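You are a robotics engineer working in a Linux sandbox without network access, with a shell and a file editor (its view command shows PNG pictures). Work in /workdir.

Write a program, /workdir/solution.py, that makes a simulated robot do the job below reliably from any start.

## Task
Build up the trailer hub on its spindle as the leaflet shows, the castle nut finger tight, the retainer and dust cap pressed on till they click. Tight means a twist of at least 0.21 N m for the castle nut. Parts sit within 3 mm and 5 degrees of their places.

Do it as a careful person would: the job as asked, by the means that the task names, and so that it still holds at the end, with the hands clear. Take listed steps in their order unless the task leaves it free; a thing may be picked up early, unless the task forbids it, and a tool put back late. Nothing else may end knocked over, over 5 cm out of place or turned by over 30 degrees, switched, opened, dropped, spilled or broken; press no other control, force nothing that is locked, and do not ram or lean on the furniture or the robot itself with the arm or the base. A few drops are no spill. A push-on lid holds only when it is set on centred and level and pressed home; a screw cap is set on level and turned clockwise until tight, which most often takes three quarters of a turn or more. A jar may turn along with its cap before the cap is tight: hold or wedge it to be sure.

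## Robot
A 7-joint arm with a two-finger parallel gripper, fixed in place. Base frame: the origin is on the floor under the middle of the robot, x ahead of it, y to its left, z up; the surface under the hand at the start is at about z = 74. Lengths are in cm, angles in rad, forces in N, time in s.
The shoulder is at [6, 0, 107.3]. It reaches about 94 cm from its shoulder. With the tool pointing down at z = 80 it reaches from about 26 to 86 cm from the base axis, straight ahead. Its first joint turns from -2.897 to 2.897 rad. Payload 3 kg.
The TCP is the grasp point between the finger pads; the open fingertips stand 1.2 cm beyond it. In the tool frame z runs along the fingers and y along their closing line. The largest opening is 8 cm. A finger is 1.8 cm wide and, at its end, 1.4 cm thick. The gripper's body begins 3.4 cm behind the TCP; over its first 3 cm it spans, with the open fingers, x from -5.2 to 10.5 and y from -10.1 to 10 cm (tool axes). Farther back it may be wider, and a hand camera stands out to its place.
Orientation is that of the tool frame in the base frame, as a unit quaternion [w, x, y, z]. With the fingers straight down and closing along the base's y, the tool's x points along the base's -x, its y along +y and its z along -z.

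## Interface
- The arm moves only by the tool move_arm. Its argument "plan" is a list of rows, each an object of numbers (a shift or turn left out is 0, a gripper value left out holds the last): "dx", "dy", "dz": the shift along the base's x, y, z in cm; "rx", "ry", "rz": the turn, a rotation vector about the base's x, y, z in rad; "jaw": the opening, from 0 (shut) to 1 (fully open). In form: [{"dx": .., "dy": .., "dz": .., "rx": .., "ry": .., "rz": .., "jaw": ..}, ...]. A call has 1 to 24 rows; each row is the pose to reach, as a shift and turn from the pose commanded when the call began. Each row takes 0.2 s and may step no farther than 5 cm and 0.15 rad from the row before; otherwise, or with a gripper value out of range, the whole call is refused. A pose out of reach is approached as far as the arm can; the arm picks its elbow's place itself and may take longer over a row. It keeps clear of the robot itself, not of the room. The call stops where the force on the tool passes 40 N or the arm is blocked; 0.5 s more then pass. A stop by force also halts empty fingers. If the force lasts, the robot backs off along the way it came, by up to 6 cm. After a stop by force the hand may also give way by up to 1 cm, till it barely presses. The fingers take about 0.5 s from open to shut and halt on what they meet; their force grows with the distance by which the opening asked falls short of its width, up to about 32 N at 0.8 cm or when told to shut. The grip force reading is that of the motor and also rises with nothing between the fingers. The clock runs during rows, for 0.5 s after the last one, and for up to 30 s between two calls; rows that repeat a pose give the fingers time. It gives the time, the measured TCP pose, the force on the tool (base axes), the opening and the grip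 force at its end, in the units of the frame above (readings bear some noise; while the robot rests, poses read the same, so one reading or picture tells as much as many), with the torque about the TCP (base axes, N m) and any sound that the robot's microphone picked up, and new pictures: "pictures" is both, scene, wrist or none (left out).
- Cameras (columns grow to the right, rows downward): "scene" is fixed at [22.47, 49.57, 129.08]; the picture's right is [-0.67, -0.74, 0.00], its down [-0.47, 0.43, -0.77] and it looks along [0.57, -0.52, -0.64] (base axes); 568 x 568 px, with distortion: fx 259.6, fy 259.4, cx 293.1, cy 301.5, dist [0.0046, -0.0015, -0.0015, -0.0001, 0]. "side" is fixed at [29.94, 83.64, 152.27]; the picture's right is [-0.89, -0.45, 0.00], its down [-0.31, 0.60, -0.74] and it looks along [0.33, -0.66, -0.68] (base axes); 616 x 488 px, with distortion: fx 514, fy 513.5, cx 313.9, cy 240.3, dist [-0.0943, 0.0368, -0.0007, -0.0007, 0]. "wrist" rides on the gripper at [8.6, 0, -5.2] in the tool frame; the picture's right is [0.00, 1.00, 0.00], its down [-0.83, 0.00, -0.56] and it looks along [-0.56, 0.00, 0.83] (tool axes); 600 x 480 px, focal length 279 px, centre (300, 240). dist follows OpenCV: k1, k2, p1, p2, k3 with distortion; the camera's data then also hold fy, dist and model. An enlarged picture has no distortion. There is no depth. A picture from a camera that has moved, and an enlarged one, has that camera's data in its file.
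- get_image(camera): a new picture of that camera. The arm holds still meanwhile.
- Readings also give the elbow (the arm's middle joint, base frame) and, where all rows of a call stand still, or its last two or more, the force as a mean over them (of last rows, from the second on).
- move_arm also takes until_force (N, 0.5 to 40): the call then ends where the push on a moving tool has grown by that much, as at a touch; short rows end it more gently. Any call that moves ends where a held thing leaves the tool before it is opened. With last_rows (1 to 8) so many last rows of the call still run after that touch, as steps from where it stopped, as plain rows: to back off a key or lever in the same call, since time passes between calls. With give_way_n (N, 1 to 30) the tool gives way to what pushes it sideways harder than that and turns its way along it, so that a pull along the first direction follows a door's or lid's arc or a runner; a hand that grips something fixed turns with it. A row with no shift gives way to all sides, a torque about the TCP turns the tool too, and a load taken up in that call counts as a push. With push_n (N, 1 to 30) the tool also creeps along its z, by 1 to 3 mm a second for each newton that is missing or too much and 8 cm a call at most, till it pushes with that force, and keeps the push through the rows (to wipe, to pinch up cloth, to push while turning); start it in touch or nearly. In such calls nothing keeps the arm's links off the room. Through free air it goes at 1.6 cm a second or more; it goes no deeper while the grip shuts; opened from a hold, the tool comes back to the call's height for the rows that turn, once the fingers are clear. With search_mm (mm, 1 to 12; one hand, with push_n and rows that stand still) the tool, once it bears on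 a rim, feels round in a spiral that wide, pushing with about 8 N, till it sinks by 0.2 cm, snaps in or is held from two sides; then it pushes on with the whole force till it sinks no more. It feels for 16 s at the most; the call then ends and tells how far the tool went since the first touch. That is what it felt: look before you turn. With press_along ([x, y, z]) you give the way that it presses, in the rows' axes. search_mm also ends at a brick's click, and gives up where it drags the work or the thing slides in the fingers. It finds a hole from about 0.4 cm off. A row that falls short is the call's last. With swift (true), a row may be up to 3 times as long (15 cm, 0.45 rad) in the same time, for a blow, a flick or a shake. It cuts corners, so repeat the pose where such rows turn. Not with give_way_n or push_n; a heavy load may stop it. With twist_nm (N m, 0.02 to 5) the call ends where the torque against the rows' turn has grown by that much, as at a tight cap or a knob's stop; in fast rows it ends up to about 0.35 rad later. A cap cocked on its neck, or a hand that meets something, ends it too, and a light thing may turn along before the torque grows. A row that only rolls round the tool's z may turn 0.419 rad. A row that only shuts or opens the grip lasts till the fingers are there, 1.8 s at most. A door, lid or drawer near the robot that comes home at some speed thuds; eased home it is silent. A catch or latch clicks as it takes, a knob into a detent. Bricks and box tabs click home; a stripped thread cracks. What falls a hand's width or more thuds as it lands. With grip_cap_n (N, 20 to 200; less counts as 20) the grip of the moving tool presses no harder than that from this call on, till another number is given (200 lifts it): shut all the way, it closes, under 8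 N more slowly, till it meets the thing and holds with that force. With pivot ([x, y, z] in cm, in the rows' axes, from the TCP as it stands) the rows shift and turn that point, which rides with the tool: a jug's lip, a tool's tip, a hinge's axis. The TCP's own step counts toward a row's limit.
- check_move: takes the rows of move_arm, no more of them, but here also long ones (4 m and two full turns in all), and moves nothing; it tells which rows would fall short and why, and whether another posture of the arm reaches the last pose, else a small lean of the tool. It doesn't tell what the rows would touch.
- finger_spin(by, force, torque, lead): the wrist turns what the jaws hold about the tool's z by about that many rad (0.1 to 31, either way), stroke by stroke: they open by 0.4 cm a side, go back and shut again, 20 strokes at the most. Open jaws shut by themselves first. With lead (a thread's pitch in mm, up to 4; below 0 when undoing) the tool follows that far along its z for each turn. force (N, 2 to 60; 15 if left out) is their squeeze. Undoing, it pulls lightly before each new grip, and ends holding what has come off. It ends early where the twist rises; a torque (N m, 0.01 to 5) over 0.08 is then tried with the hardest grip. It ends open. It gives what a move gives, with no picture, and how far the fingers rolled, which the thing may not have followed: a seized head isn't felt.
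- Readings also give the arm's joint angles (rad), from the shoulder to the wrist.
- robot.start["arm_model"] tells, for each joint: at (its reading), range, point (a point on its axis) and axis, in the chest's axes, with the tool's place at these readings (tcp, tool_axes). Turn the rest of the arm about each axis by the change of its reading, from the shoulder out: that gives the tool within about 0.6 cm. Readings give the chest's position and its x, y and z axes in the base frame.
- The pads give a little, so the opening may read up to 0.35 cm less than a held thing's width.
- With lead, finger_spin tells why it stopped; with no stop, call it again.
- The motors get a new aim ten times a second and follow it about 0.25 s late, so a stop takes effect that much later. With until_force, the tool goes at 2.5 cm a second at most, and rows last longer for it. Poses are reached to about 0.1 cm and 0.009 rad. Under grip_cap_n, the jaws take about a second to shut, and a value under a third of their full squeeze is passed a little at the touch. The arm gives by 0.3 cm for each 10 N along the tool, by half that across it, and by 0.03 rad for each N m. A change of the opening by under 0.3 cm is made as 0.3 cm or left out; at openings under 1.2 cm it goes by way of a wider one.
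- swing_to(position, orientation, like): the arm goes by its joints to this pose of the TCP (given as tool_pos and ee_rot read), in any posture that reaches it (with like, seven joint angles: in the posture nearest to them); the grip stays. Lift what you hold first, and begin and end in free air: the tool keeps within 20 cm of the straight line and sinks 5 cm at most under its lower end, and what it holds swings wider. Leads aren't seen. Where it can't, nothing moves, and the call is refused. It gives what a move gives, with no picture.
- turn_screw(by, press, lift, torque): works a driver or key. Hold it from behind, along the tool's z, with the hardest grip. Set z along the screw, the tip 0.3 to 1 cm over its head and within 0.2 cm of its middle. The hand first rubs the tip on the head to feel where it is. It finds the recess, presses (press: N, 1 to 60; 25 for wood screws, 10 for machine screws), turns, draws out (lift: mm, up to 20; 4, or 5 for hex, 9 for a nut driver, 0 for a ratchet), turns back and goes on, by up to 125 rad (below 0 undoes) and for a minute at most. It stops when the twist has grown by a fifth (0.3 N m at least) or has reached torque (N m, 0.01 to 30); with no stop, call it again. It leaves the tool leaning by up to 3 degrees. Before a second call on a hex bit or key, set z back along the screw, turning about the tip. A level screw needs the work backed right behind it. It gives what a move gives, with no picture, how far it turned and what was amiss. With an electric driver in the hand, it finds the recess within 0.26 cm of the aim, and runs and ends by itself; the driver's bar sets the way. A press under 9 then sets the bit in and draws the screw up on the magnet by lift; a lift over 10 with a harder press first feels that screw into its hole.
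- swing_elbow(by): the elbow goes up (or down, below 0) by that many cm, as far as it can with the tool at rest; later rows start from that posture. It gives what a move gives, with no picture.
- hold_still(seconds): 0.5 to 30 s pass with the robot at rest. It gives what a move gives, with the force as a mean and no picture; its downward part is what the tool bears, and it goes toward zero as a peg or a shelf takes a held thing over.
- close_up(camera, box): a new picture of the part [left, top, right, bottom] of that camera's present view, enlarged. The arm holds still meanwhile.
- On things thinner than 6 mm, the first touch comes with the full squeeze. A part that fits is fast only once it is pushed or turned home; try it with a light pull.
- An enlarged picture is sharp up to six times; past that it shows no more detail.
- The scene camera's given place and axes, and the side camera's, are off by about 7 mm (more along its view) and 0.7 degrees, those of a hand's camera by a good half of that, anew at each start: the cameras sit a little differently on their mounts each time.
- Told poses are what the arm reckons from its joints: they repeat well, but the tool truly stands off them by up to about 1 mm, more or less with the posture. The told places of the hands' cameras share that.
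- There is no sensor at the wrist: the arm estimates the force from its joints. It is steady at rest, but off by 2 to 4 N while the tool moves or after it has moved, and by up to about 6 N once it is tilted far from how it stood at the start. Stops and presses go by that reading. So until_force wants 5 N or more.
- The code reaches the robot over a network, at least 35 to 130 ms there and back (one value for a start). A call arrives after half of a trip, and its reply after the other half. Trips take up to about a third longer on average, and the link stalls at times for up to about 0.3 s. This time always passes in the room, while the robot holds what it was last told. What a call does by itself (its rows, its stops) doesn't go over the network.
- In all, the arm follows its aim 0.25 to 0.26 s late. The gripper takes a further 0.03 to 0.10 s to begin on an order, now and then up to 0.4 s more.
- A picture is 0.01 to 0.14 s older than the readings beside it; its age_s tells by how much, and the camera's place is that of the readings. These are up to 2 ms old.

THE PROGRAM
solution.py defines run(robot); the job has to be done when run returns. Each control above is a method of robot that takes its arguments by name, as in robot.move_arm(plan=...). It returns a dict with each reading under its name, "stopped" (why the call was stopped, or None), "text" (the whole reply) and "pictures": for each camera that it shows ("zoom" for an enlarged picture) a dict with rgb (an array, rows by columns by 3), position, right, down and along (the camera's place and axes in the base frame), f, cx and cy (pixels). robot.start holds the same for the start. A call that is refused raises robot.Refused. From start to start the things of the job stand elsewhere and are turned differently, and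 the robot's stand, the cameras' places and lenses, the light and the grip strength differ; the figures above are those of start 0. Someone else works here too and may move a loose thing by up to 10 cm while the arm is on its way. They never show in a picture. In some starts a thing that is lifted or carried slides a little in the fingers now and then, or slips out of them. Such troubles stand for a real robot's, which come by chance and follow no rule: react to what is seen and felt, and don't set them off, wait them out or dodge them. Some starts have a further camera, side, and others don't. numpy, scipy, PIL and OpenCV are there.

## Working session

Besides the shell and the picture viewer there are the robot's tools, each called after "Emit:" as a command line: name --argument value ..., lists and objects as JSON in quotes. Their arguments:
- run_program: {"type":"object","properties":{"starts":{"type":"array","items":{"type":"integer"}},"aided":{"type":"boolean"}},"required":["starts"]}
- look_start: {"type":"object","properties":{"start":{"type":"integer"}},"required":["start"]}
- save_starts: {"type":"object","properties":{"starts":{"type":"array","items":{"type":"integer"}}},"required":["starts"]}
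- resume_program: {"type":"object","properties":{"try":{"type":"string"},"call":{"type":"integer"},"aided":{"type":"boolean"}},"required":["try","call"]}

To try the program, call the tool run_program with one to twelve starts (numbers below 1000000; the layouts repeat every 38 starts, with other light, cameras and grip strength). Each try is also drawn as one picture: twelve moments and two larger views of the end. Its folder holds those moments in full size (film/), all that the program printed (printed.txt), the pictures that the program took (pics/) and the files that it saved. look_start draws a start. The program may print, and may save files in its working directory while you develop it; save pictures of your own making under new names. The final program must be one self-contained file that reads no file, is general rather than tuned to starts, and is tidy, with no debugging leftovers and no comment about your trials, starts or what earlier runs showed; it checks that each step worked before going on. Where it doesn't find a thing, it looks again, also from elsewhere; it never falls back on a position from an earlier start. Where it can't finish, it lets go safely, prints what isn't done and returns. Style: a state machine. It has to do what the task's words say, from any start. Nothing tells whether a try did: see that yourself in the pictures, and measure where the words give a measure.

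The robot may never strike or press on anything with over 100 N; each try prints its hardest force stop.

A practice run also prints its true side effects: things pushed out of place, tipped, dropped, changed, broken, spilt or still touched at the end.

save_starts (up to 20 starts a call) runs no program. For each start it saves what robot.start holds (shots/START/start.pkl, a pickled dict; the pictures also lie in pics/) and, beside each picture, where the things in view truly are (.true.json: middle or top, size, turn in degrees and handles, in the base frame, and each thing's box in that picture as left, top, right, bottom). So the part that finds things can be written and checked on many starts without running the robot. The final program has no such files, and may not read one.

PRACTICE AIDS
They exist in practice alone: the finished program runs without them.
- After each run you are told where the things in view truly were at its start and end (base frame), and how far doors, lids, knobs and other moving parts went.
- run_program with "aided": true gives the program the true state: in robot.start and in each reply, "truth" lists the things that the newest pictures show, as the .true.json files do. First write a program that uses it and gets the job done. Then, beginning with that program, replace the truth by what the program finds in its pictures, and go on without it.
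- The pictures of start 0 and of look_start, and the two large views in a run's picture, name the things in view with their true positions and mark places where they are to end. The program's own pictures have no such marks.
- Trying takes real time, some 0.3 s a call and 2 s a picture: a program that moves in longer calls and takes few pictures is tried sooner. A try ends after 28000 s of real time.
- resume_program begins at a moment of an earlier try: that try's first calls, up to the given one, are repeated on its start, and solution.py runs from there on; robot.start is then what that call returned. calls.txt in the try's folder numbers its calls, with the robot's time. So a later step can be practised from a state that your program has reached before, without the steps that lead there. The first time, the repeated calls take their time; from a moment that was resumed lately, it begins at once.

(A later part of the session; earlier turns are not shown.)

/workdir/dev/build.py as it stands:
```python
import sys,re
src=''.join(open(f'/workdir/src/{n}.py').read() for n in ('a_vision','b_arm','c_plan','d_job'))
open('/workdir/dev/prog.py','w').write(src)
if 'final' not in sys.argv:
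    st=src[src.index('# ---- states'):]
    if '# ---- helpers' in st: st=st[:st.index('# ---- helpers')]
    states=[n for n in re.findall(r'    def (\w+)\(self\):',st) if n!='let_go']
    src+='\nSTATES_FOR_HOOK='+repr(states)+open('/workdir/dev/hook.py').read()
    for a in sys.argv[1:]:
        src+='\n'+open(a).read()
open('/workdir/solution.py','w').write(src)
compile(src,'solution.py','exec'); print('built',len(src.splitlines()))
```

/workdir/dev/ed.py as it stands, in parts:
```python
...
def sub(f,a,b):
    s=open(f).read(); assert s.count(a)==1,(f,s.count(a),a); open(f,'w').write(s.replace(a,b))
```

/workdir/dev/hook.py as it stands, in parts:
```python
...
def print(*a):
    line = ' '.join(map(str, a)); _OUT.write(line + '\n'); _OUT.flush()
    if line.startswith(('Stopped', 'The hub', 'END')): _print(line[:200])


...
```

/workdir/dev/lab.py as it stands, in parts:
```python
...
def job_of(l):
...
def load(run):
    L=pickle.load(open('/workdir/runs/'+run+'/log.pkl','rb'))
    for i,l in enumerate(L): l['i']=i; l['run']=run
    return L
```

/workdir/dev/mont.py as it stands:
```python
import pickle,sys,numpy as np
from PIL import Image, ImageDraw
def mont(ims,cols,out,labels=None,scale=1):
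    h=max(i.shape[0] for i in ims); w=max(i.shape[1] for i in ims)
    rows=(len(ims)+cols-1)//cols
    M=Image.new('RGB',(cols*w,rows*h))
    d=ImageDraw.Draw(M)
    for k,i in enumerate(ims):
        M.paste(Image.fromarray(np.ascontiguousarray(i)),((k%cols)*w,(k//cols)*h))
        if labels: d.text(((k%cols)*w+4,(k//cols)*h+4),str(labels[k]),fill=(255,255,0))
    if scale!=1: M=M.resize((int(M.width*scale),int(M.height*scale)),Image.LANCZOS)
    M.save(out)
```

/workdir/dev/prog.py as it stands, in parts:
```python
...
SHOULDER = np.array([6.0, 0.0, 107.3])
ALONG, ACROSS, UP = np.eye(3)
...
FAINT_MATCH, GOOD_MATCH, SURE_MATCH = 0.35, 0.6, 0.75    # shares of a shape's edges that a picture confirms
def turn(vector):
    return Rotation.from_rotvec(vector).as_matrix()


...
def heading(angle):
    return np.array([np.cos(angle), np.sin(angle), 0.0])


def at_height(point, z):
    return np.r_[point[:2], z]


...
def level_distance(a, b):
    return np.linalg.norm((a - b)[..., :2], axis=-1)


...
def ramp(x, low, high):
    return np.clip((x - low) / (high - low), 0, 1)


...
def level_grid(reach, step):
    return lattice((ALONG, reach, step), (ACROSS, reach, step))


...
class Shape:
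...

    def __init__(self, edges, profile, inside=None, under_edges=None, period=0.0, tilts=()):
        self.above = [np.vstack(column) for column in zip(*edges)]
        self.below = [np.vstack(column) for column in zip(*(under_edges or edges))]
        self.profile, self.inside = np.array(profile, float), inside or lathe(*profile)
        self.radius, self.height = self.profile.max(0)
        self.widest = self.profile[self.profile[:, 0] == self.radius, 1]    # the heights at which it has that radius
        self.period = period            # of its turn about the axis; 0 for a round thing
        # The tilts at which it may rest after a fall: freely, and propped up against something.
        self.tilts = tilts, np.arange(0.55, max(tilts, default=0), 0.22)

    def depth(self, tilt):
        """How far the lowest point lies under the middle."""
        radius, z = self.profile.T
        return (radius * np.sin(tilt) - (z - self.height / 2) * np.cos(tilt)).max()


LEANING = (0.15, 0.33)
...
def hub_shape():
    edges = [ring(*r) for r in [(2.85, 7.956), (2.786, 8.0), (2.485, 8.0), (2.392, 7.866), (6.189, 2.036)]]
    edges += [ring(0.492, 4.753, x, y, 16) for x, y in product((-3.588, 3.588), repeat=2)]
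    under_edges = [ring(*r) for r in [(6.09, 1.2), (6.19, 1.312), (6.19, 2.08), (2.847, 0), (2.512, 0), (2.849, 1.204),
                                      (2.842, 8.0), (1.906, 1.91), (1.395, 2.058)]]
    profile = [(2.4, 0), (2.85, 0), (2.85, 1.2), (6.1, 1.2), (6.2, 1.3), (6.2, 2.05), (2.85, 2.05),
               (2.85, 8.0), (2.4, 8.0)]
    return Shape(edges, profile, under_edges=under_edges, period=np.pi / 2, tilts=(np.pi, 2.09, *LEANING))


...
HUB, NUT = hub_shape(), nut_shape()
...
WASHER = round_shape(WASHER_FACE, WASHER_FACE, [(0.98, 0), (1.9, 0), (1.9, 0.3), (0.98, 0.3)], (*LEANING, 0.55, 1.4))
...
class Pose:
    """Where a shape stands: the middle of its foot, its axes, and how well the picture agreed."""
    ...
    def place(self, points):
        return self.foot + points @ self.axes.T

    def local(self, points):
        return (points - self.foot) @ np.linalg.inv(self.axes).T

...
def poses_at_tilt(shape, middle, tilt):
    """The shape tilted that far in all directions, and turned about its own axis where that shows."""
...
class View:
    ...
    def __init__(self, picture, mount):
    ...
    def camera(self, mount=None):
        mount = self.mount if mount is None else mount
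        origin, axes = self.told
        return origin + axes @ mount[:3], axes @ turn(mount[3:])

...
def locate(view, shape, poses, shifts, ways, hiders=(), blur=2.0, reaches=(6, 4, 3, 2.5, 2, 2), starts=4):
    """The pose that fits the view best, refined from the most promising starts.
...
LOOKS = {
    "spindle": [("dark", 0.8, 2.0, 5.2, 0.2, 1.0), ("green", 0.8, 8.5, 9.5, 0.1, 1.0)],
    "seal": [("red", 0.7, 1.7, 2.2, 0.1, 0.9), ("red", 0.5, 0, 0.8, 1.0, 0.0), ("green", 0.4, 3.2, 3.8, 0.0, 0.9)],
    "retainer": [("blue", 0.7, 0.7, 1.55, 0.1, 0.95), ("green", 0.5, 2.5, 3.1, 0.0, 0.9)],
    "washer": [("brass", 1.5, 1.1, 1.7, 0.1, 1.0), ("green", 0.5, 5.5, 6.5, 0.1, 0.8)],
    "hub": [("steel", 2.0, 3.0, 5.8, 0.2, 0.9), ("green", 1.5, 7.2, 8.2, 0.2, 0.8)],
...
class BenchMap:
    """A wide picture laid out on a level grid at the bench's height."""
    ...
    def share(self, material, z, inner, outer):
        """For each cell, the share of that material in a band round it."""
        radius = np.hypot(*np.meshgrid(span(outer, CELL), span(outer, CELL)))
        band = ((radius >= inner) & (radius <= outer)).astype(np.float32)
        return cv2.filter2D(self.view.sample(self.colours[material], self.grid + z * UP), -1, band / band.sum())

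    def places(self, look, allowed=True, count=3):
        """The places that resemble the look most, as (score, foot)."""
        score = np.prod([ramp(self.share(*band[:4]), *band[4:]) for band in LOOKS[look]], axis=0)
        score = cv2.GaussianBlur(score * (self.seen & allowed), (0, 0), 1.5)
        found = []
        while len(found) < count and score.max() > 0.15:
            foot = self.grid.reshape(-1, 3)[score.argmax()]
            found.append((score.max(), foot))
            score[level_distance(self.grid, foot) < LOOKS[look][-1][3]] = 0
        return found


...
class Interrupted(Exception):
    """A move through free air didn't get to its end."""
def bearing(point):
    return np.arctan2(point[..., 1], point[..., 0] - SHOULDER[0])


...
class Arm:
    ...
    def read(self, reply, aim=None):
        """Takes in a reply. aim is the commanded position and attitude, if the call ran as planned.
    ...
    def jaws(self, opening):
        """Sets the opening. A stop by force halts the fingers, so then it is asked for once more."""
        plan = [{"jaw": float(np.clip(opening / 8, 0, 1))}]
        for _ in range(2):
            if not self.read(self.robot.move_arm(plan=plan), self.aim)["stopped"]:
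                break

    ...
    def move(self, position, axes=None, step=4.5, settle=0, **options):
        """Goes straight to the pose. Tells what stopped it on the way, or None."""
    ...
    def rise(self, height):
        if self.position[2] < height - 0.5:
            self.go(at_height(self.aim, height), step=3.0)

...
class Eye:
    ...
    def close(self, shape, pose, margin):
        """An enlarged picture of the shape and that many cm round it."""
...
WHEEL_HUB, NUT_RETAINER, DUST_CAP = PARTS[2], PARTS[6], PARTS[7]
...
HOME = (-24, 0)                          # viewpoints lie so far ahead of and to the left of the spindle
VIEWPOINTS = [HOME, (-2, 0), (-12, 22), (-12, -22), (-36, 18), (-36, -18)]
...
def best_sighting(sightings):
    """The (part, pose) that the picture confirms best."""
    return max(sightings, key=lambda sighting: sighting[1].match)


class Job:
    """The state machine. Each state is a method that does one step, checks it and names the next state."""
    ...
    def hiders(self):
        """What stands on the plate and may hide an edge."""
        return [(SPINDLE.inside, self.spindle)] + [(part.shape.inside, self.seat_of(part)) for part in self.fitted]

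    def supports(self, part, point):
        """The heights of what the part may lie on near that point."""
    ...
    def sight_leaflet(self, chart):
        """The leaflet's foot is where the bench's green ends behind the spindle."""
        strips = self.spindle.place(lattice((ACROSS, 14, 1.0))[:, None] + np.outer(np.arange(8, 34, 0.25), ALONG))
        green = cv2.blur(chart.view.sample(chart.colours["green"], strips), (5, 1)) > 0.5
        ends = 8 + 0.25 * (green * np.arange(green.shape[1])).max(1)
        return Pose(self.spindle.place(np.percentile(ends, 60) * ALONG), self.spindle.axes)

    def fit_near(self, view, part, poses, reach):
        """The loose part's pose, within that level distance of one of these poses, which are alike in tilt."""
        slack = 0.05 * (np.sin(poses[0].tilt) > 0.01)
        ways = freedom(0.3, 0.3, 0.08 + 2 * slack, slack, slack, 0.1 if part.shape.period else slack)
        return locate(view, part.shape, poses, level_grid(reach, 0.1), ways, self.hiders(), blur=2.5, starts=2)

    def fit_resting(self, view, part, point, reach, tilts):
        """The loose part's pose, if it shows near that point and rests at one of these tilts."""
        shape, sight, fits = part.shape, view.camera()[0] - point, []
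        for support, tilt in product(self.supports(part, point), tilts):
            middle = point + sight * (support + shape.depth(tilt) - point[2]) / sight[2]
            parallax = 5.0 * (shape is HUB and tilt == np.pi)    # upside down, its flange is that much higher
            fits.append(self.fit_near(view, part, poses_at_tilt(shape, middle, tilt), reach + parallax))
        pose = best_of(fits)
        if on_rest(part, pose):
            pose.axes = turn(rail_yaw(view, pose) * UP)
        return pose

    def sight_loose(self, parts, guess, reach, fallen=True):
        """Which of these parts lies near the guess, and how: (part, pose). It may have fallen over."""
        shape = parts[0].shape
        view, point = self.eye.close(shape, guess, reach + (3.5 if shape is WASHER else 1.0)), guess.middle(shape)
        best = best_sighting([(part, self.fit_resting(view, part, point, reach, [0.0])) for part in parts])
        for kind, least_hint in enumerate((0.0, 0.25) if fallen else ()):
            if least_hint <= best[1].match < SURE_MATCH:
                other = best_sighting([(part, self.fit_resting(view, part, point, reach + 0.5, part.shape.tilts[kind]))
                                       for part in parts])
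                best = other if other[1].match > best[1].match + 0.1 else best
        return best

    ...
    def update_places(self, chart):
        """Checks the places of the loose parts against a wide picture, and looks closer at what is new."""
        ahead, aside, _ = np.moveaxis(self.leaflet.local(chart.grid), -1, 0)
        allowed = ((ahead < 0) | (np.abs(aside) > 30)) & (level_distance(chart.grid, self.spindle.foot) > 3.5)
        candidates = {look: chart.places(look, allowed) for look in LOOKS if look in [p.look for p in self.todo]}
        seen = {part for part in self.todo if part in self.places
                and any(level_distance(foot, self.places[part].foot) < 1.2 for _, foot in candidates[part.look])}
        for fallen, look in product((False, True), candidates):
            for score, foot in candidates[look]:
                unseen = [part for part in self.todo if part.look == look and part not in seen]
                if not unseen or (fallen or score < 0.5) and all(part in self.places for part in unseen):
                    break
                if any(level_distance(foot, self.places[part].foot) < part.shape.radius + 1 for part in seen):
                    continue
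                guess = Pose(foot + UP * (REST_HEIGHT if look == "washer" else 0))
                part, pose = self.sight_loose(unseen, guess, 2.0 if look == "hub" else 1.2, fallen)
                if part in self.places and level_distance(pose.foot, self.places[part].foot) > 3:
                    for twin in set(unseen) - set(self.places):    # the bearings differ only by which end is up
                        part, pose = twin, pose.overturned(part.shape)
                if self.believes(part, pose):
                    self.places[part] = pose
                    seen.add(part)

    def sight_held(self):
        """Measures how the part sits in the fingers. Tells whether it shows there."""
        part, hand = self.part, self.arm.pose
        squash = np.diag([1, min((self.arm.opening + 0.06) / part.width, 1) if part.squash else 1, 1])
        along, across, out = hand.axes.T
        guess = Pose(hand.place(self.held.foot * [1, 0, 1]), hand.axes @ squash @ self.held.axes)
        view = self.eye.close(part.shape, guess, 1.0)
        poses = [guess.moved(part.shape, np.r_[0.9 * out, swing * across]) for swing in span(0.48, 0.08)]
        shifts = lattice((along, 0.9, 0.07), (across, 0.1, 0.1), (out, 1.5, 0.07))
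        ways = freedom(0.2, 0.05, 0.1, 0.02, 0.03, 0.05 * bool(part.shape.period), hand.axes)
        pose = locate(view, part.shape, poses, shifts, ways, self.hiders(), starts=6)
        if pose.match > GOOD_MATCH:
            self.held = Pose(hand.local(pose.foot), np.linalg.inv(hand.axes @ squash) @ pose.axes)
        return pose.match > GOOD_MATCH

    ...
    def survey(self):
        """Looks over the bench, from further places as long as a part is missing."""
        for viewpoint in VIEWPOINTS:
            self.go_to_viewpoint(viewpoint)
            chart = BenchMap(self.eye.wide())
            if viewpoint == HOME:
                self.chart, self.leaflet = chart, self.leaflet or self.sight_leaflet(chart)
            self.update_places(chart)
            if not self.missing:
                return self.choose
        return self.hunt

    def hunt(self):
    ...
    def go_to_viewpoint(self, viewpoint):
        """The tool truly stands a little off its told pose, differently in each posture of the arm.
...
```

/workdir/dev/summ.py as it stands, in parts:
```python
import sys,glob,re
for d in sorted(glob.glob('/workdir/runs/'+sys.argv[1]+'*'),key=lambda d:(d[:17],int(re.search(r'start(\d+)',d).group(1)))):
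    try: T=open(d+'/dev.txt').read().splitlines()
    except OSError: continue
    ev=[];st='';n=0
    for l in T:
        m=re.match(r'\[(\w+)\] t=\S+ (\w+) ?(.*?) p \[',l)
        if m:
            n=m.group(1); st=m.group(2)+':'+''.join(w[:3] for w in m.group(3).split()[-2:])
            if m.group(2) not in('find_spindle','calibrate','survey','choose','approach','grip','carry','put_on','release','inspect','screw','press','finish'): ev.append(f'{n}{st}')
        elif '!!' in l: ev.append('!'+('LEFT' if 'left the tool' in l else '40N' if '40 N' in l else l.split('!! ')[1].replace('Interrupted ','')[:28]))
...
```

```bash
cd /workdir && python dev/summ.py 092 260; sed -n '/wheel hub/,$p' runs/092_start168/dev.txt | cut -c1-150 | grep -v 'm 0\.[01]' | head -120
```

```text
092_start158 84set_down:nutret thud !LEFT 106recover:whehub snap20 snap30 | The hub is built up. t 525.4 calls 254 pictures 66 cpu 57
092_start159 c 91set_down:whehub !the part isn't there 199recover:nutret snap30 snap20 | The hub is built up. t 513.9 calls 254 pictures 67 cpu 50
092_start160 thud !LEFT 109recover:outbea 134set_down:outbea !the part isn't there 226recover:nutret snap20 snap20 | The hub is built up. t 573.5 calls 281 pictures 77 cpu 70
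092_start161 snap30 snap10 | The hub is built up. t 462.5 calls 215 pictures 57 cpu 41
092_start162 61set_down:innbea !the part isn't there 197recover:nutret snap30 snap20 | The hub is built up. t 507.4 calls 252 pictures 65 cpu 44
092_start163 !LEFT 71recover:innbea 111set_down:nutret 133set_down:whehub snap30 snap10 | The hub is built up. t 576.6 calls 289 pictures 74 cpu 61
092_start164 92set_down:nutret 114set_down:whehub snap20 snap20 | The hub is built up. t 546.1 calls 266 pictures 68 cpu 64
092_start165 c 85set_down:casnut snap30 snap30 | The hub is built up. t 521.5 calls 243 pictures 63 cpu 44
092_start166 61set_down:whehub c c 110set_down:casnut 131set_down:nutret !the part isn't there 241recover:nutret snap30 snap20 | The hub is built up. t 557.0 calls 299 pictures 77 cpu 59
092_start167 c 87set_down:nutret thud !LEFT 88recover:nutret 103set_down:nutret 195set_down:casnut snap20 snap20 | The hub is built up. t 573.6 calls 281 pictures 71 cpu 59
092_start168 83set_down:nutret 105set_down:whehub thud !LEFT 108recover:whehub 137tip_up:whehub 190hunt:whehub |     fallen[104] HUB [70.33 22.38 80.26]  t 900.4 calls 203 pictures 105 cpu 1633
092_start169 63set_down:innbea !the part isn't there 132recover:outbea snap30 thud !LEFT 243recover:duscap !LEFT 259recover:duscap snap30 | The hub is built up. t 565.0 calls 289 pictures 76 cpu 53
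[95] t=144.0 approach wheel hub p [ 44.04  20.17 109.96] op 5.56
    fit[32] HUB [78.24 41.88 73.95] tilt 0.0 m 0.95 
    grasp roll -0.72 tilt 0.33 shift [0.  0.  2.3] cost 3.7 direct False
[99] t=152.0 grip wheel hub p [78.25 41.74 87.34] op 7.66
    fit[33] HUB [78.25 41.85 73.95] tilt 0.0 m 0.91 
[105] t=161.9 set_down wheel hub p [78.24 41.82 82.12] op 5.7 held [ 2.05 -0.01  5.94] [-0.32  0.   -0.95]
      108 move_arm {} p [45.42, 42.84, 86.09] F [1.3, 0.1, 0.7] op 0.0 {'row 3: the held thing left the tool', 'heard': 'thud'}
   !! Interrupted stopped in row 3: the held thing left the tool; the commanded pose is now the measured one
[108] t=167.5 recover wheel hub p [45.42 42.84 86.09] op 0.0 held [ 2.05 -0.01  5.94] [-0.32  0.   -0.95]
[110] t=169.8 survey wheel hub p [45.47 42.8  93.03] op 8.0
    fallen[39] HUB [89.28 19.28 81.98] tilt 180.0 m 0.20 
    fallen[46] HUB [92.67  3.11 75.03] tilt 19.7 m 0.22 
    fallen[52] HUB [44.5  60.97 82.02] tilt 180.0 m 0.92 
[133] t=316.6 choose wheel hub p [ 56.11  42.13 109.95] op 8.0
[133] t=316.6 approach wheel hub p [ 56.11  42.13 109.95] op 8.0
    fit[53] HUB [44.21 60.82 74.14] tilt 0.0 m 0.42 
    fallen[53] HUB [44.41 60.88 81.96] tilt 180.0 m 0.90 
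    grasp roll -0.81 tilt -0.00 shift [-5.7  -1.53  5.  ] cost 12.0 direct False
[137] t=353.6 tip_up wheel hub p [38.77 59.43 90.03] op 7.7
[142] t=383.3 survey wheel hub p [28.99 56.7  93.11] op 8.0
    fallen[60] HUB [85.4  21.55 74.42] tilt 10.1 m 0.20 
    fallen[66] HUB [92.7   3.06 75.  ] tilt 19.7 m 0.21 
    fallen[74] HUB [95.83 11.83 80.59] tilt 119.8 m 0.20 
    fit[79] HUB [89.83  2.15 73.95] tilt 0.0 m 0.22 
    fallen[86] HUB [36.7  57.11 80.52] tilt 118.4 m 0.29 
    fallen[86] HUB [41.8  59.4  78.52] tilt 57.5 m 0.29 
    fallen[88] HUB [35.3  58.22 74.84] tilt 19.2 m 0.23 
[190] t=738.6 hunt wheel hub p [ 35.89   2.56 109.99] op 8.0
    fit[97] HUB [65.08 20.83 85.21] tilt 35.7 m 0.36 
    fit[99] HUB [64.84 18.45 79.15] tilt 36.5 m 0.28 
    fit[101] HUB [66.45 20.81 85.62] tilt 37.0 m 0.24 
    fallen[102] HUB [67.46 20.47 81.96] tilt 180.0 m 0.22 
    fallen[103] HUB [67.75 19.73 82.03] tilt 180.0 m 0.25 
    fallen[103] HUB [70.85 24.77 79.  ] tilt 56.7 m 0.21 
    fallen[104] HUB [67.36 20.11 82.52] tilt 180.0 m 0.25 
    fallen[104] HUB [70.33 22.38 80.26] tilt 94.4 m 0.34 
END t 900.4 calls 203 pictures 105 cpu 1633
```

View /workdir/runs/092_start168/film.png

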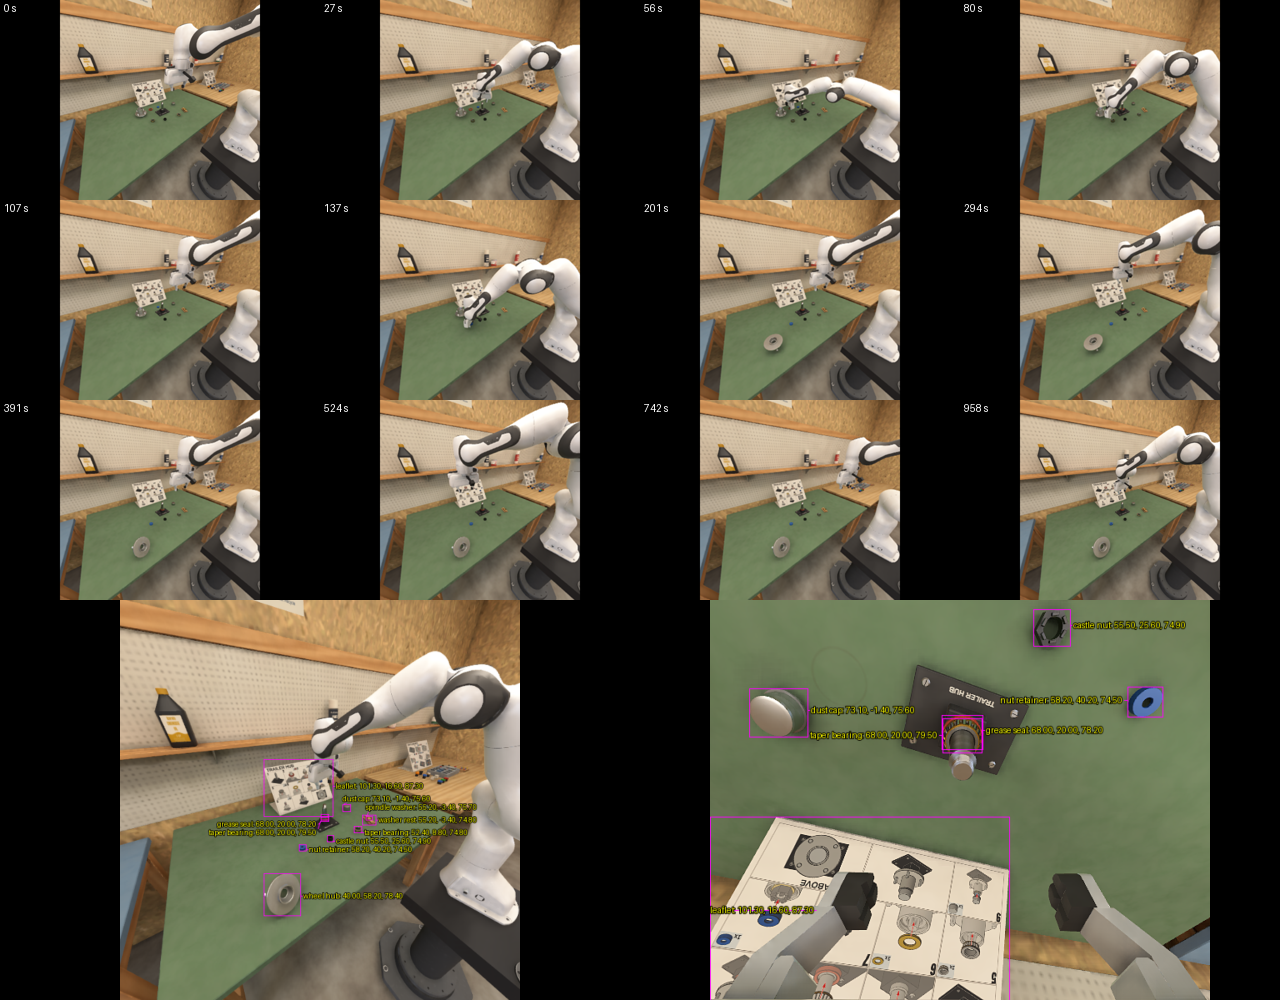

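```bash
cd /workdir && sed -n '/^\[142\]/,/^\[190\]/p' runs/092_start168/dev.txt | cut -c1-100; cat dev/show.py; python dev/show.py "092_start168:[55,63,71,75,84,86,88,91]" raw
```

```text
[142] t=383.3 survey wheel hub p [28.99 56.7  93.11] op 8.0
    fit[55] HUB [89.62 33.77 73.98] tilt 0.0 m 0.08 
    fit[56] HUB [90.24 11.16 74.01] tilt 0.0 m 0.09 
    fit[57] HUB [88.29 23.71 74.02] tilt 0.0 m 0.12 
    fit[58] HUB [91.04 32.74 73.97] tilt 0.0 m 0.11 
    fallen[58] HUB [94.09 32.36 80.58] tilt 121.2 m 0.15 
    fit[59] HUB [89.48 11.3  74.01] tilt 0.0 m 0.07 
    fallen[59] HUB [89.32 19.28 81.97] tilt 180.0 m 0.18 
    fit[60] HUB [89.49 23.51 74.01] tilt 0.0 m 0.10 
    fallen[60] HUB [85.4  21.55 74.42] tilt 10.1 m 0.20 
    fit[62] HUB [88.69 30.96 73.99] tilt 0.0 m 0.11 
    fit[63] HUB [91.63  1.37 74.05] tilt 0.0 m 0.10 
    fit[64] HUB [88.76 12.26 73.99] tilt 0.0 m 0.03 
    fit[65] HUB [88.68 30.98 74.01] tilt 0.0 m 0.08 
    fallen[65] HUB [90.41 29.24 74.81] tilt 18.8 m 0.14 
    fit[66] HUB [91.58  1.45 74.  ] tilt 0.0 m 0.07 
    fallen[66] HUB [92.7   3.06 75.  ] tilt 19.7 m 0.21 
    fit[67] HUB [89.71 11.58 74.04] tilt 0.0 m 0.03 
    fallen[67] HUB [96.26 12.18 80.49] tilt 119.3 m 0.18 
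    fit[69] HUB [91.77 30.29 73.98] tilt 0.0 m 0.08 
    fit[70] HUB [90.82  2.64 74.03] tilt 0.0 m 0.07 
    fit[71] HUB [90.4   8.82 73.99] tilt 0.0 m 0.15 
    fit[72] HUB [91.9  30.28 73.98] tilt 0.0 m 0.06 
    fallen[72] HUB [90.   29.35 74.77] tilt 18.7 m 0.10 
    fit[73] HUB [90.87  2.02 74.  ] tilt 0.0 m 0.07 
    fallen[73] HUB [96.06  2.82 80.46] tilt 120.7 m 0.13 
    fit[74] HUB [90.39  8.84 74.  ] tilt 0.0 m 0.16 
    fallen[74] HUB [95.83 11.83 80.59] tilt 119.8 m 0.20 
    fit[76] HUB [89.77  2.14 73.99] tilt 0.0 m 0.19 
    fit[77] HUB [90.58 31.53 74.  ] tilt 0.0 m 0.08 
    fit[78] HUB [92.35 13.16 74.02] tilt 0.0 m 0.12 
    fit[79] HUB [89.83  2.15 73.95] tilt 0.0 m 0.22 
    fallen[79] HUB [91.28  2.93 74.44] tilt 9.2 m 0.19 
    fit[80] HUB [90.86 31.63 74.04] tilt 0.0 m 0.10 
    fallen[80] HUB [88.56 29.05 74.99] tilt 19.5 m 0.12 
    fit[81] HUB [92.35 13.15 74.02] tilt 0.0 m 0.12 
    fallen[81] HUB [95.47 13.77 80.61] tilt 121.5 m 0.15 
    fit[83] HUB [40.08 60.23 74.02] tilt 0.0 m 0.10 
    fit[84] HUB [74.02  1.66 73.99] tilt 0.0 m 0.02 
    fit[85] HUB [36.84 55.97 73.96] tilt 0.0 m 0.17 
    fit[86] HUB [40.38 59.86 73.98] tilt 0.0 m 0.12 
    fallen[86] HUB [36.7  57.11 80.52] tilt 118.4 m 0.29 
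    fallen[86] HUB [41.8  59.4  78.52] tilt 57.5 m 0.29 
    fit[87] HUB [74.07  1.63 74.01] tilt 0.0 m 0.06 
    fallen[87] HUB [75.93 -1.78 80.48] tilt 119.9 m 0.17 
    fit[88] HUB [36.58 56.16 74.02] tilt 0.0 m 0.13 
    fallen[88] HUB [35.3  58.22 74.84] tilt 19.2 m 0.23 
    fit[90] HUB [29.53 29.55 74.  ] tilt 0.0 m 0.01 
    fit[91] HUB [29.43 17.34 74.01] tilt 0.0 m 0.01 
    fit[92] HUB [26.34  8.27 73.99] tilt 0.0 m 0.02 
    fit[93] HUB [29.54 29.35 74.  ] tilt 0.0 m 0.03 
    fallen[93] HUB [28.51 29.81 74.54] tilt 9.1 m 0.03 
    fit[94] HUB [29.47 17.35 74.01] tilt 0.0 m 0.02 
    fallen[94] HUB [25.27 19.47 74.37] tilt 7.7 m 0.06 
    fit[95] HUB [26.34  8.22 74.  ] tilt 0.0 m 0.07 
    fallen[95] HUB [22.23  5.5  81.99] tilt 180.0 m 0.11 
[190] t=738.6 hunt wheel hub p [ 35.89   2.56 109.99] op 8.0
import sys,glob,cv2; sys.path.insert(0,'/workdir/dev')
from mont import *
def load(run):
    d=sorted(glob.glob('/workdir/runs/*'))[-1] if run=='-' else glob.glob('/workdir/runs/'+run+'*')[0]
    L=pickle.load(open(d+'/log.pkl','rb'))
    for i,l in enumerate(L): l['i']=i; l['run']=d.split('/')[-1]
    return L
def rgb(l): return cv2.imdecode(l['pic']['rgb'],1)
def draw(l,over=True):
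    im=rgb(l)
    if over and l['fits']:
        f=max(l['fits'],key=lambda f:f['match'])
        for p in f['px']: cv2.circle(im,(int(p[0]*8),int(p[1]*8)),8,(255,0,255),-1,cv2.LINE_AA,3)
    return im[::-1,::-1]
def label(l): return f"{l['run']} {l['i']} {l['state']} "+' '.join(f"{f['match']:.2f}" for f in l['fits'])
if __name__=='__main__':
    S=[]
    for a in sys.argv[1:]:
        if ':' not in a: continue
        run,sel=a.split(':',1); L=load(run)
        S+=[L[i] for i in eval(sel)] if sel[0] in '[r' and not sel[:3]=='rec' else [l for l in L if sel in (l['state'] or '')]
    cols=4 if len(S)>6 else 3
    mont([draw(l,'raw' not in sys.argv) for l in S],min(cols,len(S)),'/tmp/m1.png',[label(l) for l in S],scale=0.7 if len(S)>6 else 1)
```

```bash
cd /workdir && python dev/show.py "092_start168:[54,61,68,75,82,86,88,89]" raw
```

```text
(no output)
```

View /tmp/m1.png

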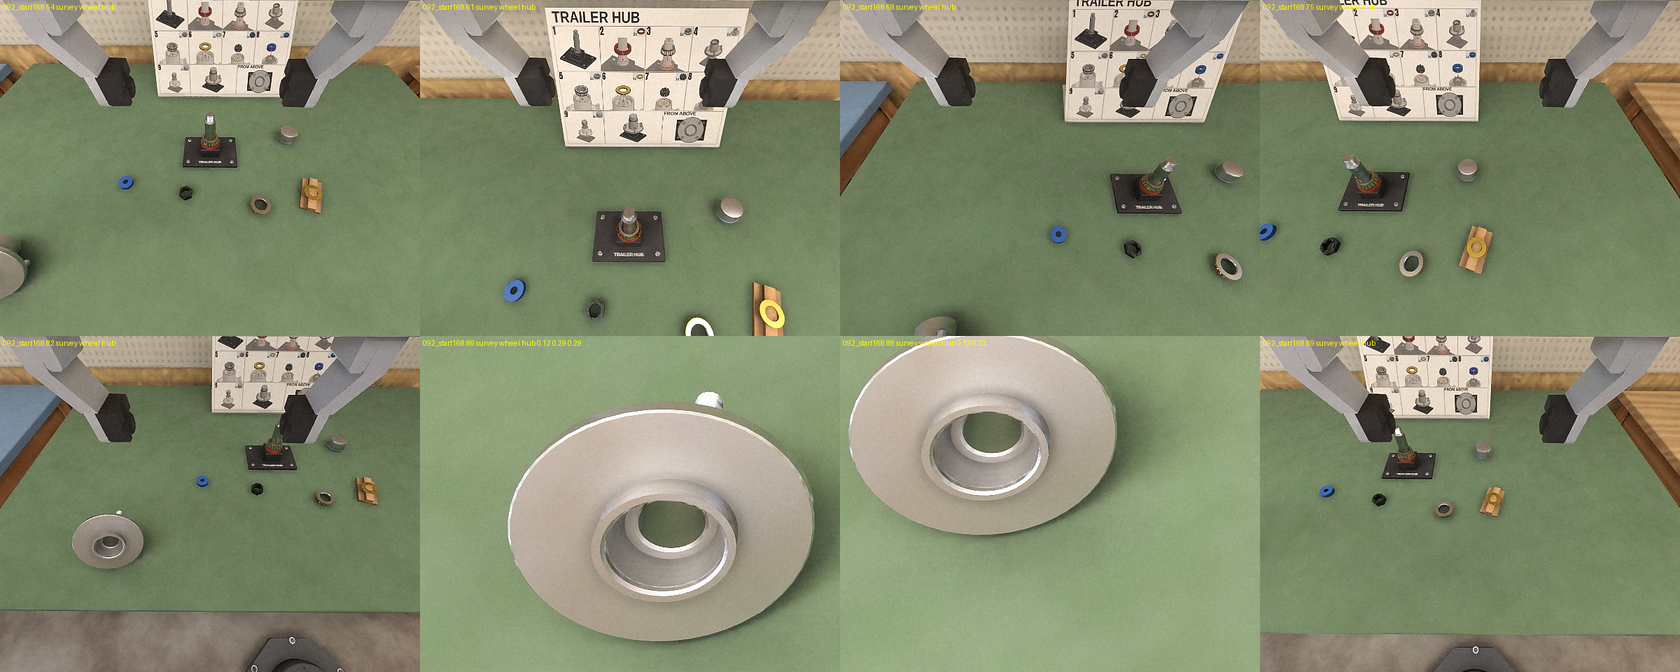

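```bash
cd /workdir && cat dev/lab.py; cat dev/ed.py; ls dev | tr '\n' ' '; nproc; grep -l 'fallen.*HUB.* m 0\.[6-9]' runs/*/dev.txt
```

```text
import sys,importlib,types,time; sys.path.insert(0,'/workdir/dev')
from show import *
from prog import *
import prog
np.set_printoptions(precision=2,suppress=True,linewidth=180)
def view_of(l,mount=None):
    pic=dict(l['pic']); pic['rgb']=rgb(l)
    return View(pic,(l['mount'] if 'mount' in l else l['fits'][0]['mount']) if mount is None else mount)
def hand_of(l): return Pose(np.array(l['p'],float),Rotation.from_quat(np.roll(l['q'],-1)).as_matrix())
def overlay(v,shape,pose,hiders=(),k=1):
    im=cv2.resize(v.rgb,None,fx=k,fy=k,interpolation=cv2.INTER_CUBIC)
    for p in (v.project(pose.place(v.visible(shape,pose,hiders)[0]))+0.5)*k-0.5: cv2.circle(im,(int(p[0]*8),int(p[1]*8)),10,(0,255,255),-1,cv2.LINE_AA,3)
    return im[::-1,::-1]
def job_of(l):
    j=Job.__new__(Job); v=view_of(l)
    j.eye=types.SimpleNamespace(close=lambda *a:v,wide=lambda:v,mount=v.mount)
    h=hand_of(l); j.arm=types.SimpleNamespace(pose=h,opening=l.get('opening'),axes=h.axes,position=h.foot)
    j.failed=[]; j.tries=dict.fromkeys(PARTS,0)
    if 'spindle' in l:
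        j.spindle=Pose(*l['spindle']); j.todo=[PARTS[k] for k in l['todo']]; j.part=PARTS[l['part']]
        j.places={PARTS[k]:Pose(*p) for k,p in l['places'].items()}; j.held=l['held'] and Pose(*l['held'])
        j.leaflet=None if l['leaflet'] is None else Pose(l['leaflet'],j.spindle.axes)
    else:
        j.spindle=Pose(np.array([0,0,74.])); j.todo=list(PARTS); j.places={}
    return j,v
KEY=['seal','bearing','hub','bearing','washer','castle','retainer','cap']
def truth_of(l,part,near):
    ts=[t for t in l['truth'] or [] if KEY[PARTS.index(part)] in t['name'] and 'rest' not in t['name']]
    return min(ts,key=lambda t:np.linalg.norm(near-t['centre'])) if ts else None
def runs(pat): return [d.split('/')[-1] for d in sorted(glob.glob('/workdir/runs/'+pat))]
def load(run):
    L=pickle.load(open('/workdir/runs/'+run+'/log.pkl','rb'))
    for i,l in enumerate(L): l['i']=i; l['run']=run
    return L
A,B,C,D=('/workdir/src/%s.py'%n for n in ('a_vision','b_arm','c_plan','d_job'))
def sub(f,a,b):
    s=open(f).read(); assert s.count(a)==1,(f,s.count(a),a); open(f,'w').write(s.replace(a,b))
base.py build.py cal0.npy ed.py fit1.py fit2.py geo.py hook.py lab.py layouts.pkl mont.py o_drop.py o_fault.py o_flip.py o_lenient.py o_noise.py o_t.py prog.py resume.py show.py summ.py t.py t_bias.py t_drift.py t_plan.py t_rings.py t_sets.py t_spot.py t_stat.py t_stud.py t_weak.py x_c2.py x_c3.py x_cling.py x_lib.py x_roll.py 2
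runs/056_start40/dev.txt
runs/060_start40/dev.txt
runs/090_start133/dev.txt
runs/092_start168/dev.txt
```

```bash
cd /workdir && python - <<'E'
import sys; sys.path.insert(0,'dev')
from ed import *
sub(A,'''    def __init__(self, edges, profile, inside=None, under_edges=None, period=0.0, tilts=()):''','''    def __init__(self, edges, profile, inside=None, under_edges=None, period=0.0, tilts=(), bulk=None):''')
sub(A,'''        self.period = period            # of its turn about the axis; 0 for a round thing
''','''        self.bulk = (bulk or self.height / 2) * UP    # the middle of what shows most of it
        self.period = period            # of its turn about the axis; 0 for a round thing
''')
sub(A,'''period=np.pi / 2, tilts=(np.pi, 2.09, *LEANING))''','''period=np.pi / 2, tilts=(np.pi, 2.09, *LEANING), bulk=2.0)''')
sub(D,'''        """The loose part's pose, if it shows near that point and rests at one of these tilts."""
        shape, sight, fits = part.shape, view.camera()[0] - point, []
        for support, tilt in product(self.supports(part, point), tilts):
            middle = point + sight * (support + shape.depth(tilt) - point[2]) / sight[2]
            parallax = 5.0 * (shape is HUB and tilt == np.pi)    # upside down, its flange is that much higher
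            fits.append(self.fit_near(view, part, poses_at_tilt(shape, middle, tilt), reach + parallax))
''','''        """The loose part's pose, if its bulk shows near that point and it rests at one of these tilts."""
        shape, sight, fits = part.shape, view.camera()[0] - point, []
        for support, tilt in product(self.supports(part, point), tilts):
            poses = poses_at_tilt(shape, at_height(point, support + shape.depth(tilt)), tilt)
            for pose in poses:
                offset = pose.place(shape.bulk) - point
                pose.foot += sight * offset[2] / sight[2] - offset
            fits.append(self.fit_near(view, part, poses, reach))
''')
sub(D,'''        view, point = self.eye.close(shape, guess, reach + (3.5 if shape is WASHER else 1.0)), guess.middle(shape)
''','''        view, point = self.eye.close(shape, guess, reach + (3.5 if shape is WASHER else 1.0)), guess.place(shape.bulk)
''')
E
python dev/build.py; awk 'length>120' src/*.py
cat > dev/t_hub.py <<'E'
import sys; sys.path.insert(0,'/workdir/dev')
from lab import *
# replay of update_places on surveys in which the hub was not in its first place: the closeups are the recorded ones
for run,wide,picks in (('092_start168',82,[(0,86),(2,88)]),('090_start133',7,[(0,11)]),('090_start133',21,[(0,26)]),('090_start133',1,[(0,5)]),('090_start133',28,[(0,32)]),('090_start133',47,[(0,51)])):
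    L=load(run); j,v=job_of(L[wide]); j.unconfirmed=[]
    chart=BenchMap(v)
    ahead, aside, _ = np.moveaxis(j.leaflet.local(chart.grid), -1, 0)
    allowed = ((ahead < 0) | (np.abs(aside) > 30)) & (level_distance(chart.grid, j.spindle.foot) > 3.5)
    c=chart.places('hub',allowed); print(run,wide,[(round(float(s),2),f[:2]) for s,f in c])
    for k,i in picks:
        j,v=job_of(L[i]); t=time.time()
        p=j.sight_loose([WHEEL_HUB],Pose(c[k][1]),2.0)[1]; print('  ',i,p.foot,np.degrees(p.tilt).round(),round(p.match,2),'mid',p.middle(HUB),round(time.time()-t))
E
python dev/t_hub.py
```

```text
built 1676
Still running in the background as job /tmp/bash_jobs.1000/1a8f355b7f61 (pid 13699).
```

```bash
cat /tmp/bash_jobs.1000/1a8f355b7f61/stdout; uptime; ps aux --sort=-%cpu | head -5 | cut -c1-150
```

```text
built 1676
 03:52:14 up 20:30,  0 users,  load average: 1.37, 1.33, 1.18
USER       PID %CPU %MEM    VSZ   RSS TTY      STAT START   TIME COMMAND
root     10400  0.5  0.0      0     0 ?        I    Dec28   1:53 [kdamond.0]
root         1  0.3  0.3  68024 14688 ?        S<Ll Dec28   4:53 /process_api --firecracker-init --addr 0.0.0.0:2024 --max-ws-buffer-size 32768 --bloc
```

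```bash
cat /tmp/bash_jobs.1000/1a8f355b7f61/stdout /tmp/bash_jobs.1000/1a8f355b7f61/stderr; cd /workdir; cat > dev/t.py <<'E'
import sys; sys.path.insert(0,'/workdir/dev')
from lab import *
import cProfile,pstats
L=load('092_start168'); j,v=job_of(L[86])
pr=cProfile.Profile(); pr.enable()
p=j.fit_resting(v,WHEEL_HUB,np.array([40.2,60,76.]),2.5,[2.09]); pr.disable()
print(p.foot,p.match)
pstats.Stats(pr).sort_stats('cumtime').print_stats(12)
E
python dev/t.py | cut -c1-140
```

```text
built 1676
092_start168 82 [(0.9, array([41.26, 61.64])), (0.29, array([75.01,  1.64])), (0.26, array([36.26, 55.14]))]
   86 [36.83 57.06 80.39] 119.0 0.95 mid [40.1  58.25 78.42] 23
   88 [36.58 56.16 74.02] 0.0 0.13 mid [36.58 56.16 78.02] 24
090_start133 7 [(0.51, array([63.95, 38.58])), (0.35, array([83.45, 16.33])), (0.32, array([ 83.7 , -13.67]))]
   11 [63.88 34.86 80.53] 120.0 0.25 mid [60.61 33.78 78.5 ] 183
090_start133 21 [(0.66, array([61.44, 36.14])), (0.35, array([83.44, 17.14])), (0.26, array([ 83.69, -13.36]))]
   26 [56.53 37.18 80.39] 120.0 0.93 mid [58.69 34.46 78.42] 24
090_start133 1 [(0.85, array([66.27, 34.83])), (0.34, array([83.52, 16.33])), (0.32, array([ 83.77, -13.67]))]
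   5 [61.41 30.1  81.99] 180.0 0.93 mid [61.41 30.1  77.99] 22
090_start133 28 [(0.49, array([50.71, 43.14])), (0.34, array([83.46, 16.14])), (0.32, array([ 83.71, -13.61]))]
   32 [50.06 44.98 73.86] 0.0 0.54 mid [50.06 44.98 77.86] 176
090_start133 47 [(0.45, array([50.5, 43.5])), (0.35, array([83.5 , 16.25])), (0.31, array([ 83.75, -13.75]))]
   51 [49.72 45.43 73.88] 0.0 0.44 mid [49.72 45.43 77.88] 137
[36.83 57.06 80.39] 0.9427906976744187
         41592 function calls (41584 primitive calls) in 8.418 seconds

   Ordered by: cumulative time
   List reduced from 153 to 12 due to restriction <12>

   ncalls  tottime  percall  cumtime  percall filename:lineno(function)
        1    0.000    0.000    8.418    8.418 /workdir/dev/prog.py:1098(fit_resting)
        1    0.000    0.000    8.414    8.414 /workdir/dev/prog.py:1092(fit_near)
        1    0.001    0.001    8.414    8.414 /workdir/dev/prog.py:416(locate)
        2    2.200    1.100    8.291    4.146 /workdir/dev/prog.py:369(search)
      681    3.059    0.004    3.105    0.005 /workdir/dev/prog.py:285(project)
      140    0.434    0.003    2.103    0.015 /workdir/dev/prog.py:298(visible)
     1961    0.801    0.000    0.801    0.000 {method 'reduce' of 'numpy.ufunc' objects}
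      283    0.002    0.000    0.755    0.003 {method 'max' of 'numpy.ndarray' objects}
      694    0.003    0.000    0.650    0.001 {method 'clip' of 'numpy.ndarray' objects}
```

```bash
cd /workdir && python - <<'E'
import sys; sys.path.insert(0,'dev')
from ed import *
sub(A,'''    def places(self, look, allowed=True, count=3):
        """The places that resemble the look most, as (score, foot)."""
        score = np.prod([ramp(self.share(*band[:4]), *band[4:]) for band in LOOKS[look]], axis=0)
        score = cv2.GaussianBlur(score * (self.seen & allowed), (0, 0), 1.5)
''','''    def places(self, look, room=np.inf, count=3):
        """The places that resemble the look most, as (score, foot). room is each cell's distance from fixed things."""
        score = np.prod([ramp(self.share(*band[:4]), *band[4:]) for band in LOOKS[look]], axis=0)
        score = cv2.GaussianBlur(score * (self.seen & (room > LOOKS[look][0][3] / 2)), (0, 0), 1.5)
''')
sub(D,'''        """Checks the places of the loose parts against a wide picture, and looks closer at what is new."""
        ahead, aside, _ = np.moveaxis(self.leaflet.local(chart.grid), -1, 0)
        allowed = ((ahead < 0) | (np.abs(aside) > 30)) & (level_distance(chart.grid, self.spindle.foot) > 3.5)
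        candidates = {look: chart.places(look, allowed) for look in LOOKS if look in [p.look for p in self.todo]}
''','''        """Checks the places of the loose parts against a wide picture, and looks closer at what is new.
        Gives the places that have the colours of a missing part, but didn't show its shape."""
        ahead, aside, _ = np.moveaxis(self.leaflet.local(chart.grid), -1, 0)
        room = np.minimum(np.maximum(-ahead, np.abs(aside) - 28), level_distance(chart.grid, self.spindle.foot) - 2.6)
        candidates = {look: chart.places(look, room) for look in LOOKS if look in [p.look for p in self.todo]}
''')
sub(D,'''                if any(level_distance(foot, self.places[part].foot) < part.shape.radius + 1 for part in seen):
                    continue
''','''                if taken(foot):
                    continue
''')
sub(D,'''        ahead, aside, _ = np.moveaxis(self.leaflet.local(chart.grid), -1, 0)
        room = ''','''        def taken(foot):
            return any(level_distance(foot, self.places[part].foot) < part.shape.radius + 1 for part in seen)

        ahead, aside, _ = np.moveaxis(self.leaflet.local(chart.grid), -1, 0)
        room = ''')
sub(D,'''                    self.places[part] = pose
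                    seen.add(part)
''','''                    self.places[part] = pose
                    seen.add(part)
        return [foot for part in self.missing for score, foot in candidates[part.look] if score > 0.4 and not taken(foot)]
''')
sub(D,'''        for viewpoint in VIEWPOINTS:
            self.go_to_viewpoint(viewpoint)
            chart = BenchMap(self.eye.wide())
            if viewpoint == HOME:
                self.chart, self.leaflet = chart, self.leaflet or self.sight_leaflet(chart)
            self.update_places(chart)
            if not self.missing:
                return self.choose
        return self.hunt
''','''        for viewpoint in VIEWPOINTS:
            hints = self.look_from(viewpoint)
            if hints:                    # once more, from where the likeliest place shows well
                facing = self.spindle.local(hints[0])[:2] - [14, 0]
                self.look_from(tuple(0.75 * facing + 0.25 * np.array(viewpoint)))
            if not self.missing:
                return self.choose
        return self.hunt
''')
sub(D,'''    def sight_held(self):''','''    def look_from(self, viewpoint):
        self.go_to_viewpoint(viewpoint)
        chart = BenchMap(self.eye.wide())
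        if viewpoint == HOME:
            self.chart, self.leaflet = chart, self.leaflet or self.sight_leaflet(chart)
        return self.update_places(chart)

    def sight_held(self):''')
sub(D,'''        return locate(view, part.shape, poses, level_grid(reach, 0.1), ways, self.hiders(), blur=2.5, starts=2)
''','''        shifts = level_grid(reach, max(0.1, reach / 25))
        return locate(view, part.shape, poses, shifts, ways, self.hiders(), blur=2.5, starts=2)
''')
sub(D,'''        for kind, least_hint in enumerate((0.0, 0.25) if fallen else ()):
            if least_hint <= best[1].match < SURE_MATCH:
                other = best_sighting([(part, self.fit_resting(view, part, point, reach + 0.5, part.shape.tilts[kind]))
                                       for part in parts])
''','''        reach += 2.0 if shape is HUB else 0.5
        for kind, least_hint in enumerate((0.0, 0.25) if fallen else ()):
            if least_hint <= best[1].match < SURE_MATCH:
                other = best_sighting([(part, self.fit_resting(view, part, point, reach, part.shape.tilts[kind]))
                                       for part in parts])
''')
E
python dev/build.py; awk 'length>120' src/*.py
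cat > dev/t_hub.py <<'E'
import sys; sys.path.insert(0,'/workdir/dev')
from lab import *
for run,wide,picks in (('092_start168',54,[]),('092_start168',61,[]),('092_start168',68,[]),('092_start168',82,[(0,86)]),('090_start133',7,[(0,11)]),('090_start133',21,[(0,26)]),('090_start133',1,[(0,5)])):
    L=load(run); j,v=job_of(L[wide]); j.unconfirmed=[]
    chart=BenchMap(v)
    ahead, aside, _ = np.moveaxis(j.leaflet.local(chart.grid), -1, 0)
    room = np.minimum(np.maximum(-ahead, np.abs(aside) - 28), level_distance(chart.grid, j.spindle.foot) - 2.6)
    c=chart.places('hub',room); print(run,wide,[(round(float(s),2),f[:2]) for s,f in c],flush=True)
    for k,i in picks:
        j,v=job_of(L[i]); t=time.time()
        p=j.sight_loose([WHEEL_HUB],Pose(c[k][1]),2.0)[1]; print('  ',i,p.foot,np.degrees(p.tilt).round(),round(p.match,2),'mid',p.middle(HUB),round(time.time()-t),flush=True)
E
timeout 550 python dev/t_hub.py
```

```text
built 1689
        return [foot for part in self.missing for score, foot in candidates[part.look] if score > 0.4 and not taken(foot)]
092_start168 54 [(0.21, array([87.95, 31.85])), (0.18, array([87.95, 11.1 ])), (0.15, array([87.95, 23.6 ]))]
092_start168 61 []
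092_start168 68 [(0.19, array([88.04, 32.83])), (0.17, array([88.04,  2.83])), (0.16, array([88.04, 11.58]))]
092_start168 82 [(0.9, array([41.26, 61.64])), (0.29, array([75.01,  1.64])), (0.26, array([36.26, 55.14]))]
   86 [36.83 57.06 80.39] 119.0 0.94 mid [40.1  58.25 78.42] 17
090_start133 7 [(0.51, array([63.95, 38.58])), (0.23, array([80.95, 16.33])), (0.21, array([57.45, 33.58]))]
   11 [56.42 37.15 80.35] 119.0 0.91 mid [58.58 34.41 78.38] 14
090_start133 21 [(0.66, array([61.44, 36.14])), (0.19, array([80.94, 17.39])), (0.15, array([80.94,  9.14]))]
   26 [56.53 37.19 80.39] 120.0 0.93 mid [58.69 34.46 78.42] 16
090_start133 1 [(0.85, array([66.27, 34.83])), (0.27, array([59.77, 29.83])), (0.21, array([80.77, 16.33]))]
   5 [61.4  30.09 82.  ] 180.0 0.92 mid [61.4  30.09 78.  ] 19
```

```bash
cd /workdir && python - <<'E'
import sys; sys.path.insert(0,'dev')
from ed import *
sub(D,'''        return [foot for part in self.missing for score, foot in candidates[part.look] if score > 0.4 and not taken(foot)]
''','''        return [foot for part in self.missing for score, foot in candidates[part.look]
                if score > 0.4 and not taken(foot)]
''')
E
cat > dev/o_hubdrop.py <<'E'
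CPU_GUARD=2500
_DONE=set(); SEED=1
def _drop_hub(real):
    def state(self):
        a=self.arm
        if self.part is WHEEL_HUB and not _DONE:
            _DONE.add(1)
            g=np.random.default_rng(int(abs(self.spindle.foot[0]*1000+self.eye.mount[0]*1e5))+SEED)
            h=self.carrying_height; a.rise(h)
            mode=g.uniform()
            target=self.spindle.foot if mode<0.5 else at_height(SHOULDER+g.uniform(48,62)*heading(bearing(self.spindle.foot)+g.choice([-1,1])*g.uniform(0.3,0.6)),0)
            f=g.uniform(0.3,0.9) if mode<0.5 else 1.0
            tilt=g.uniform(0.1,0.6)
            a.move(a.position+UP, turn(tilt*heading(g.uniform(0,6.28)))@a.axes)
            way=f*(at_height(target,h+1)-a.position); n=min(int(np.linalg.norm(way)/4.5)+2,24)
            rows=[dict(zip(('dx','dy','dz'),map(float,way*k/n))) for k in range(1,n+1)]
            rows[max(-3,-n)]['jaw']=1.0
            a.read(self.robot.move_arm(plan=rows)); a.jaws(0)
            print(f'   !! Interrupted DROP{level_distance(a.position,self.spindle.foot):.0f}/{tilt:.1f}')
            raise Interrupted('test')
        return real(self)
    return state
Job.carry=_drop_hub(Job.carry); Job.set_down=_drop_hub(Job.set_down)
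_choose=Job.choose
def _stop_after(self):
    return self.finish if WHEEL_HUB in self.fitted else _choose(self)
Job.choose=_stop_after
E
python dev/build.py dev/o_hubdrop.py; awk 'length>120' src/*.py
```

```text
built 1718
```

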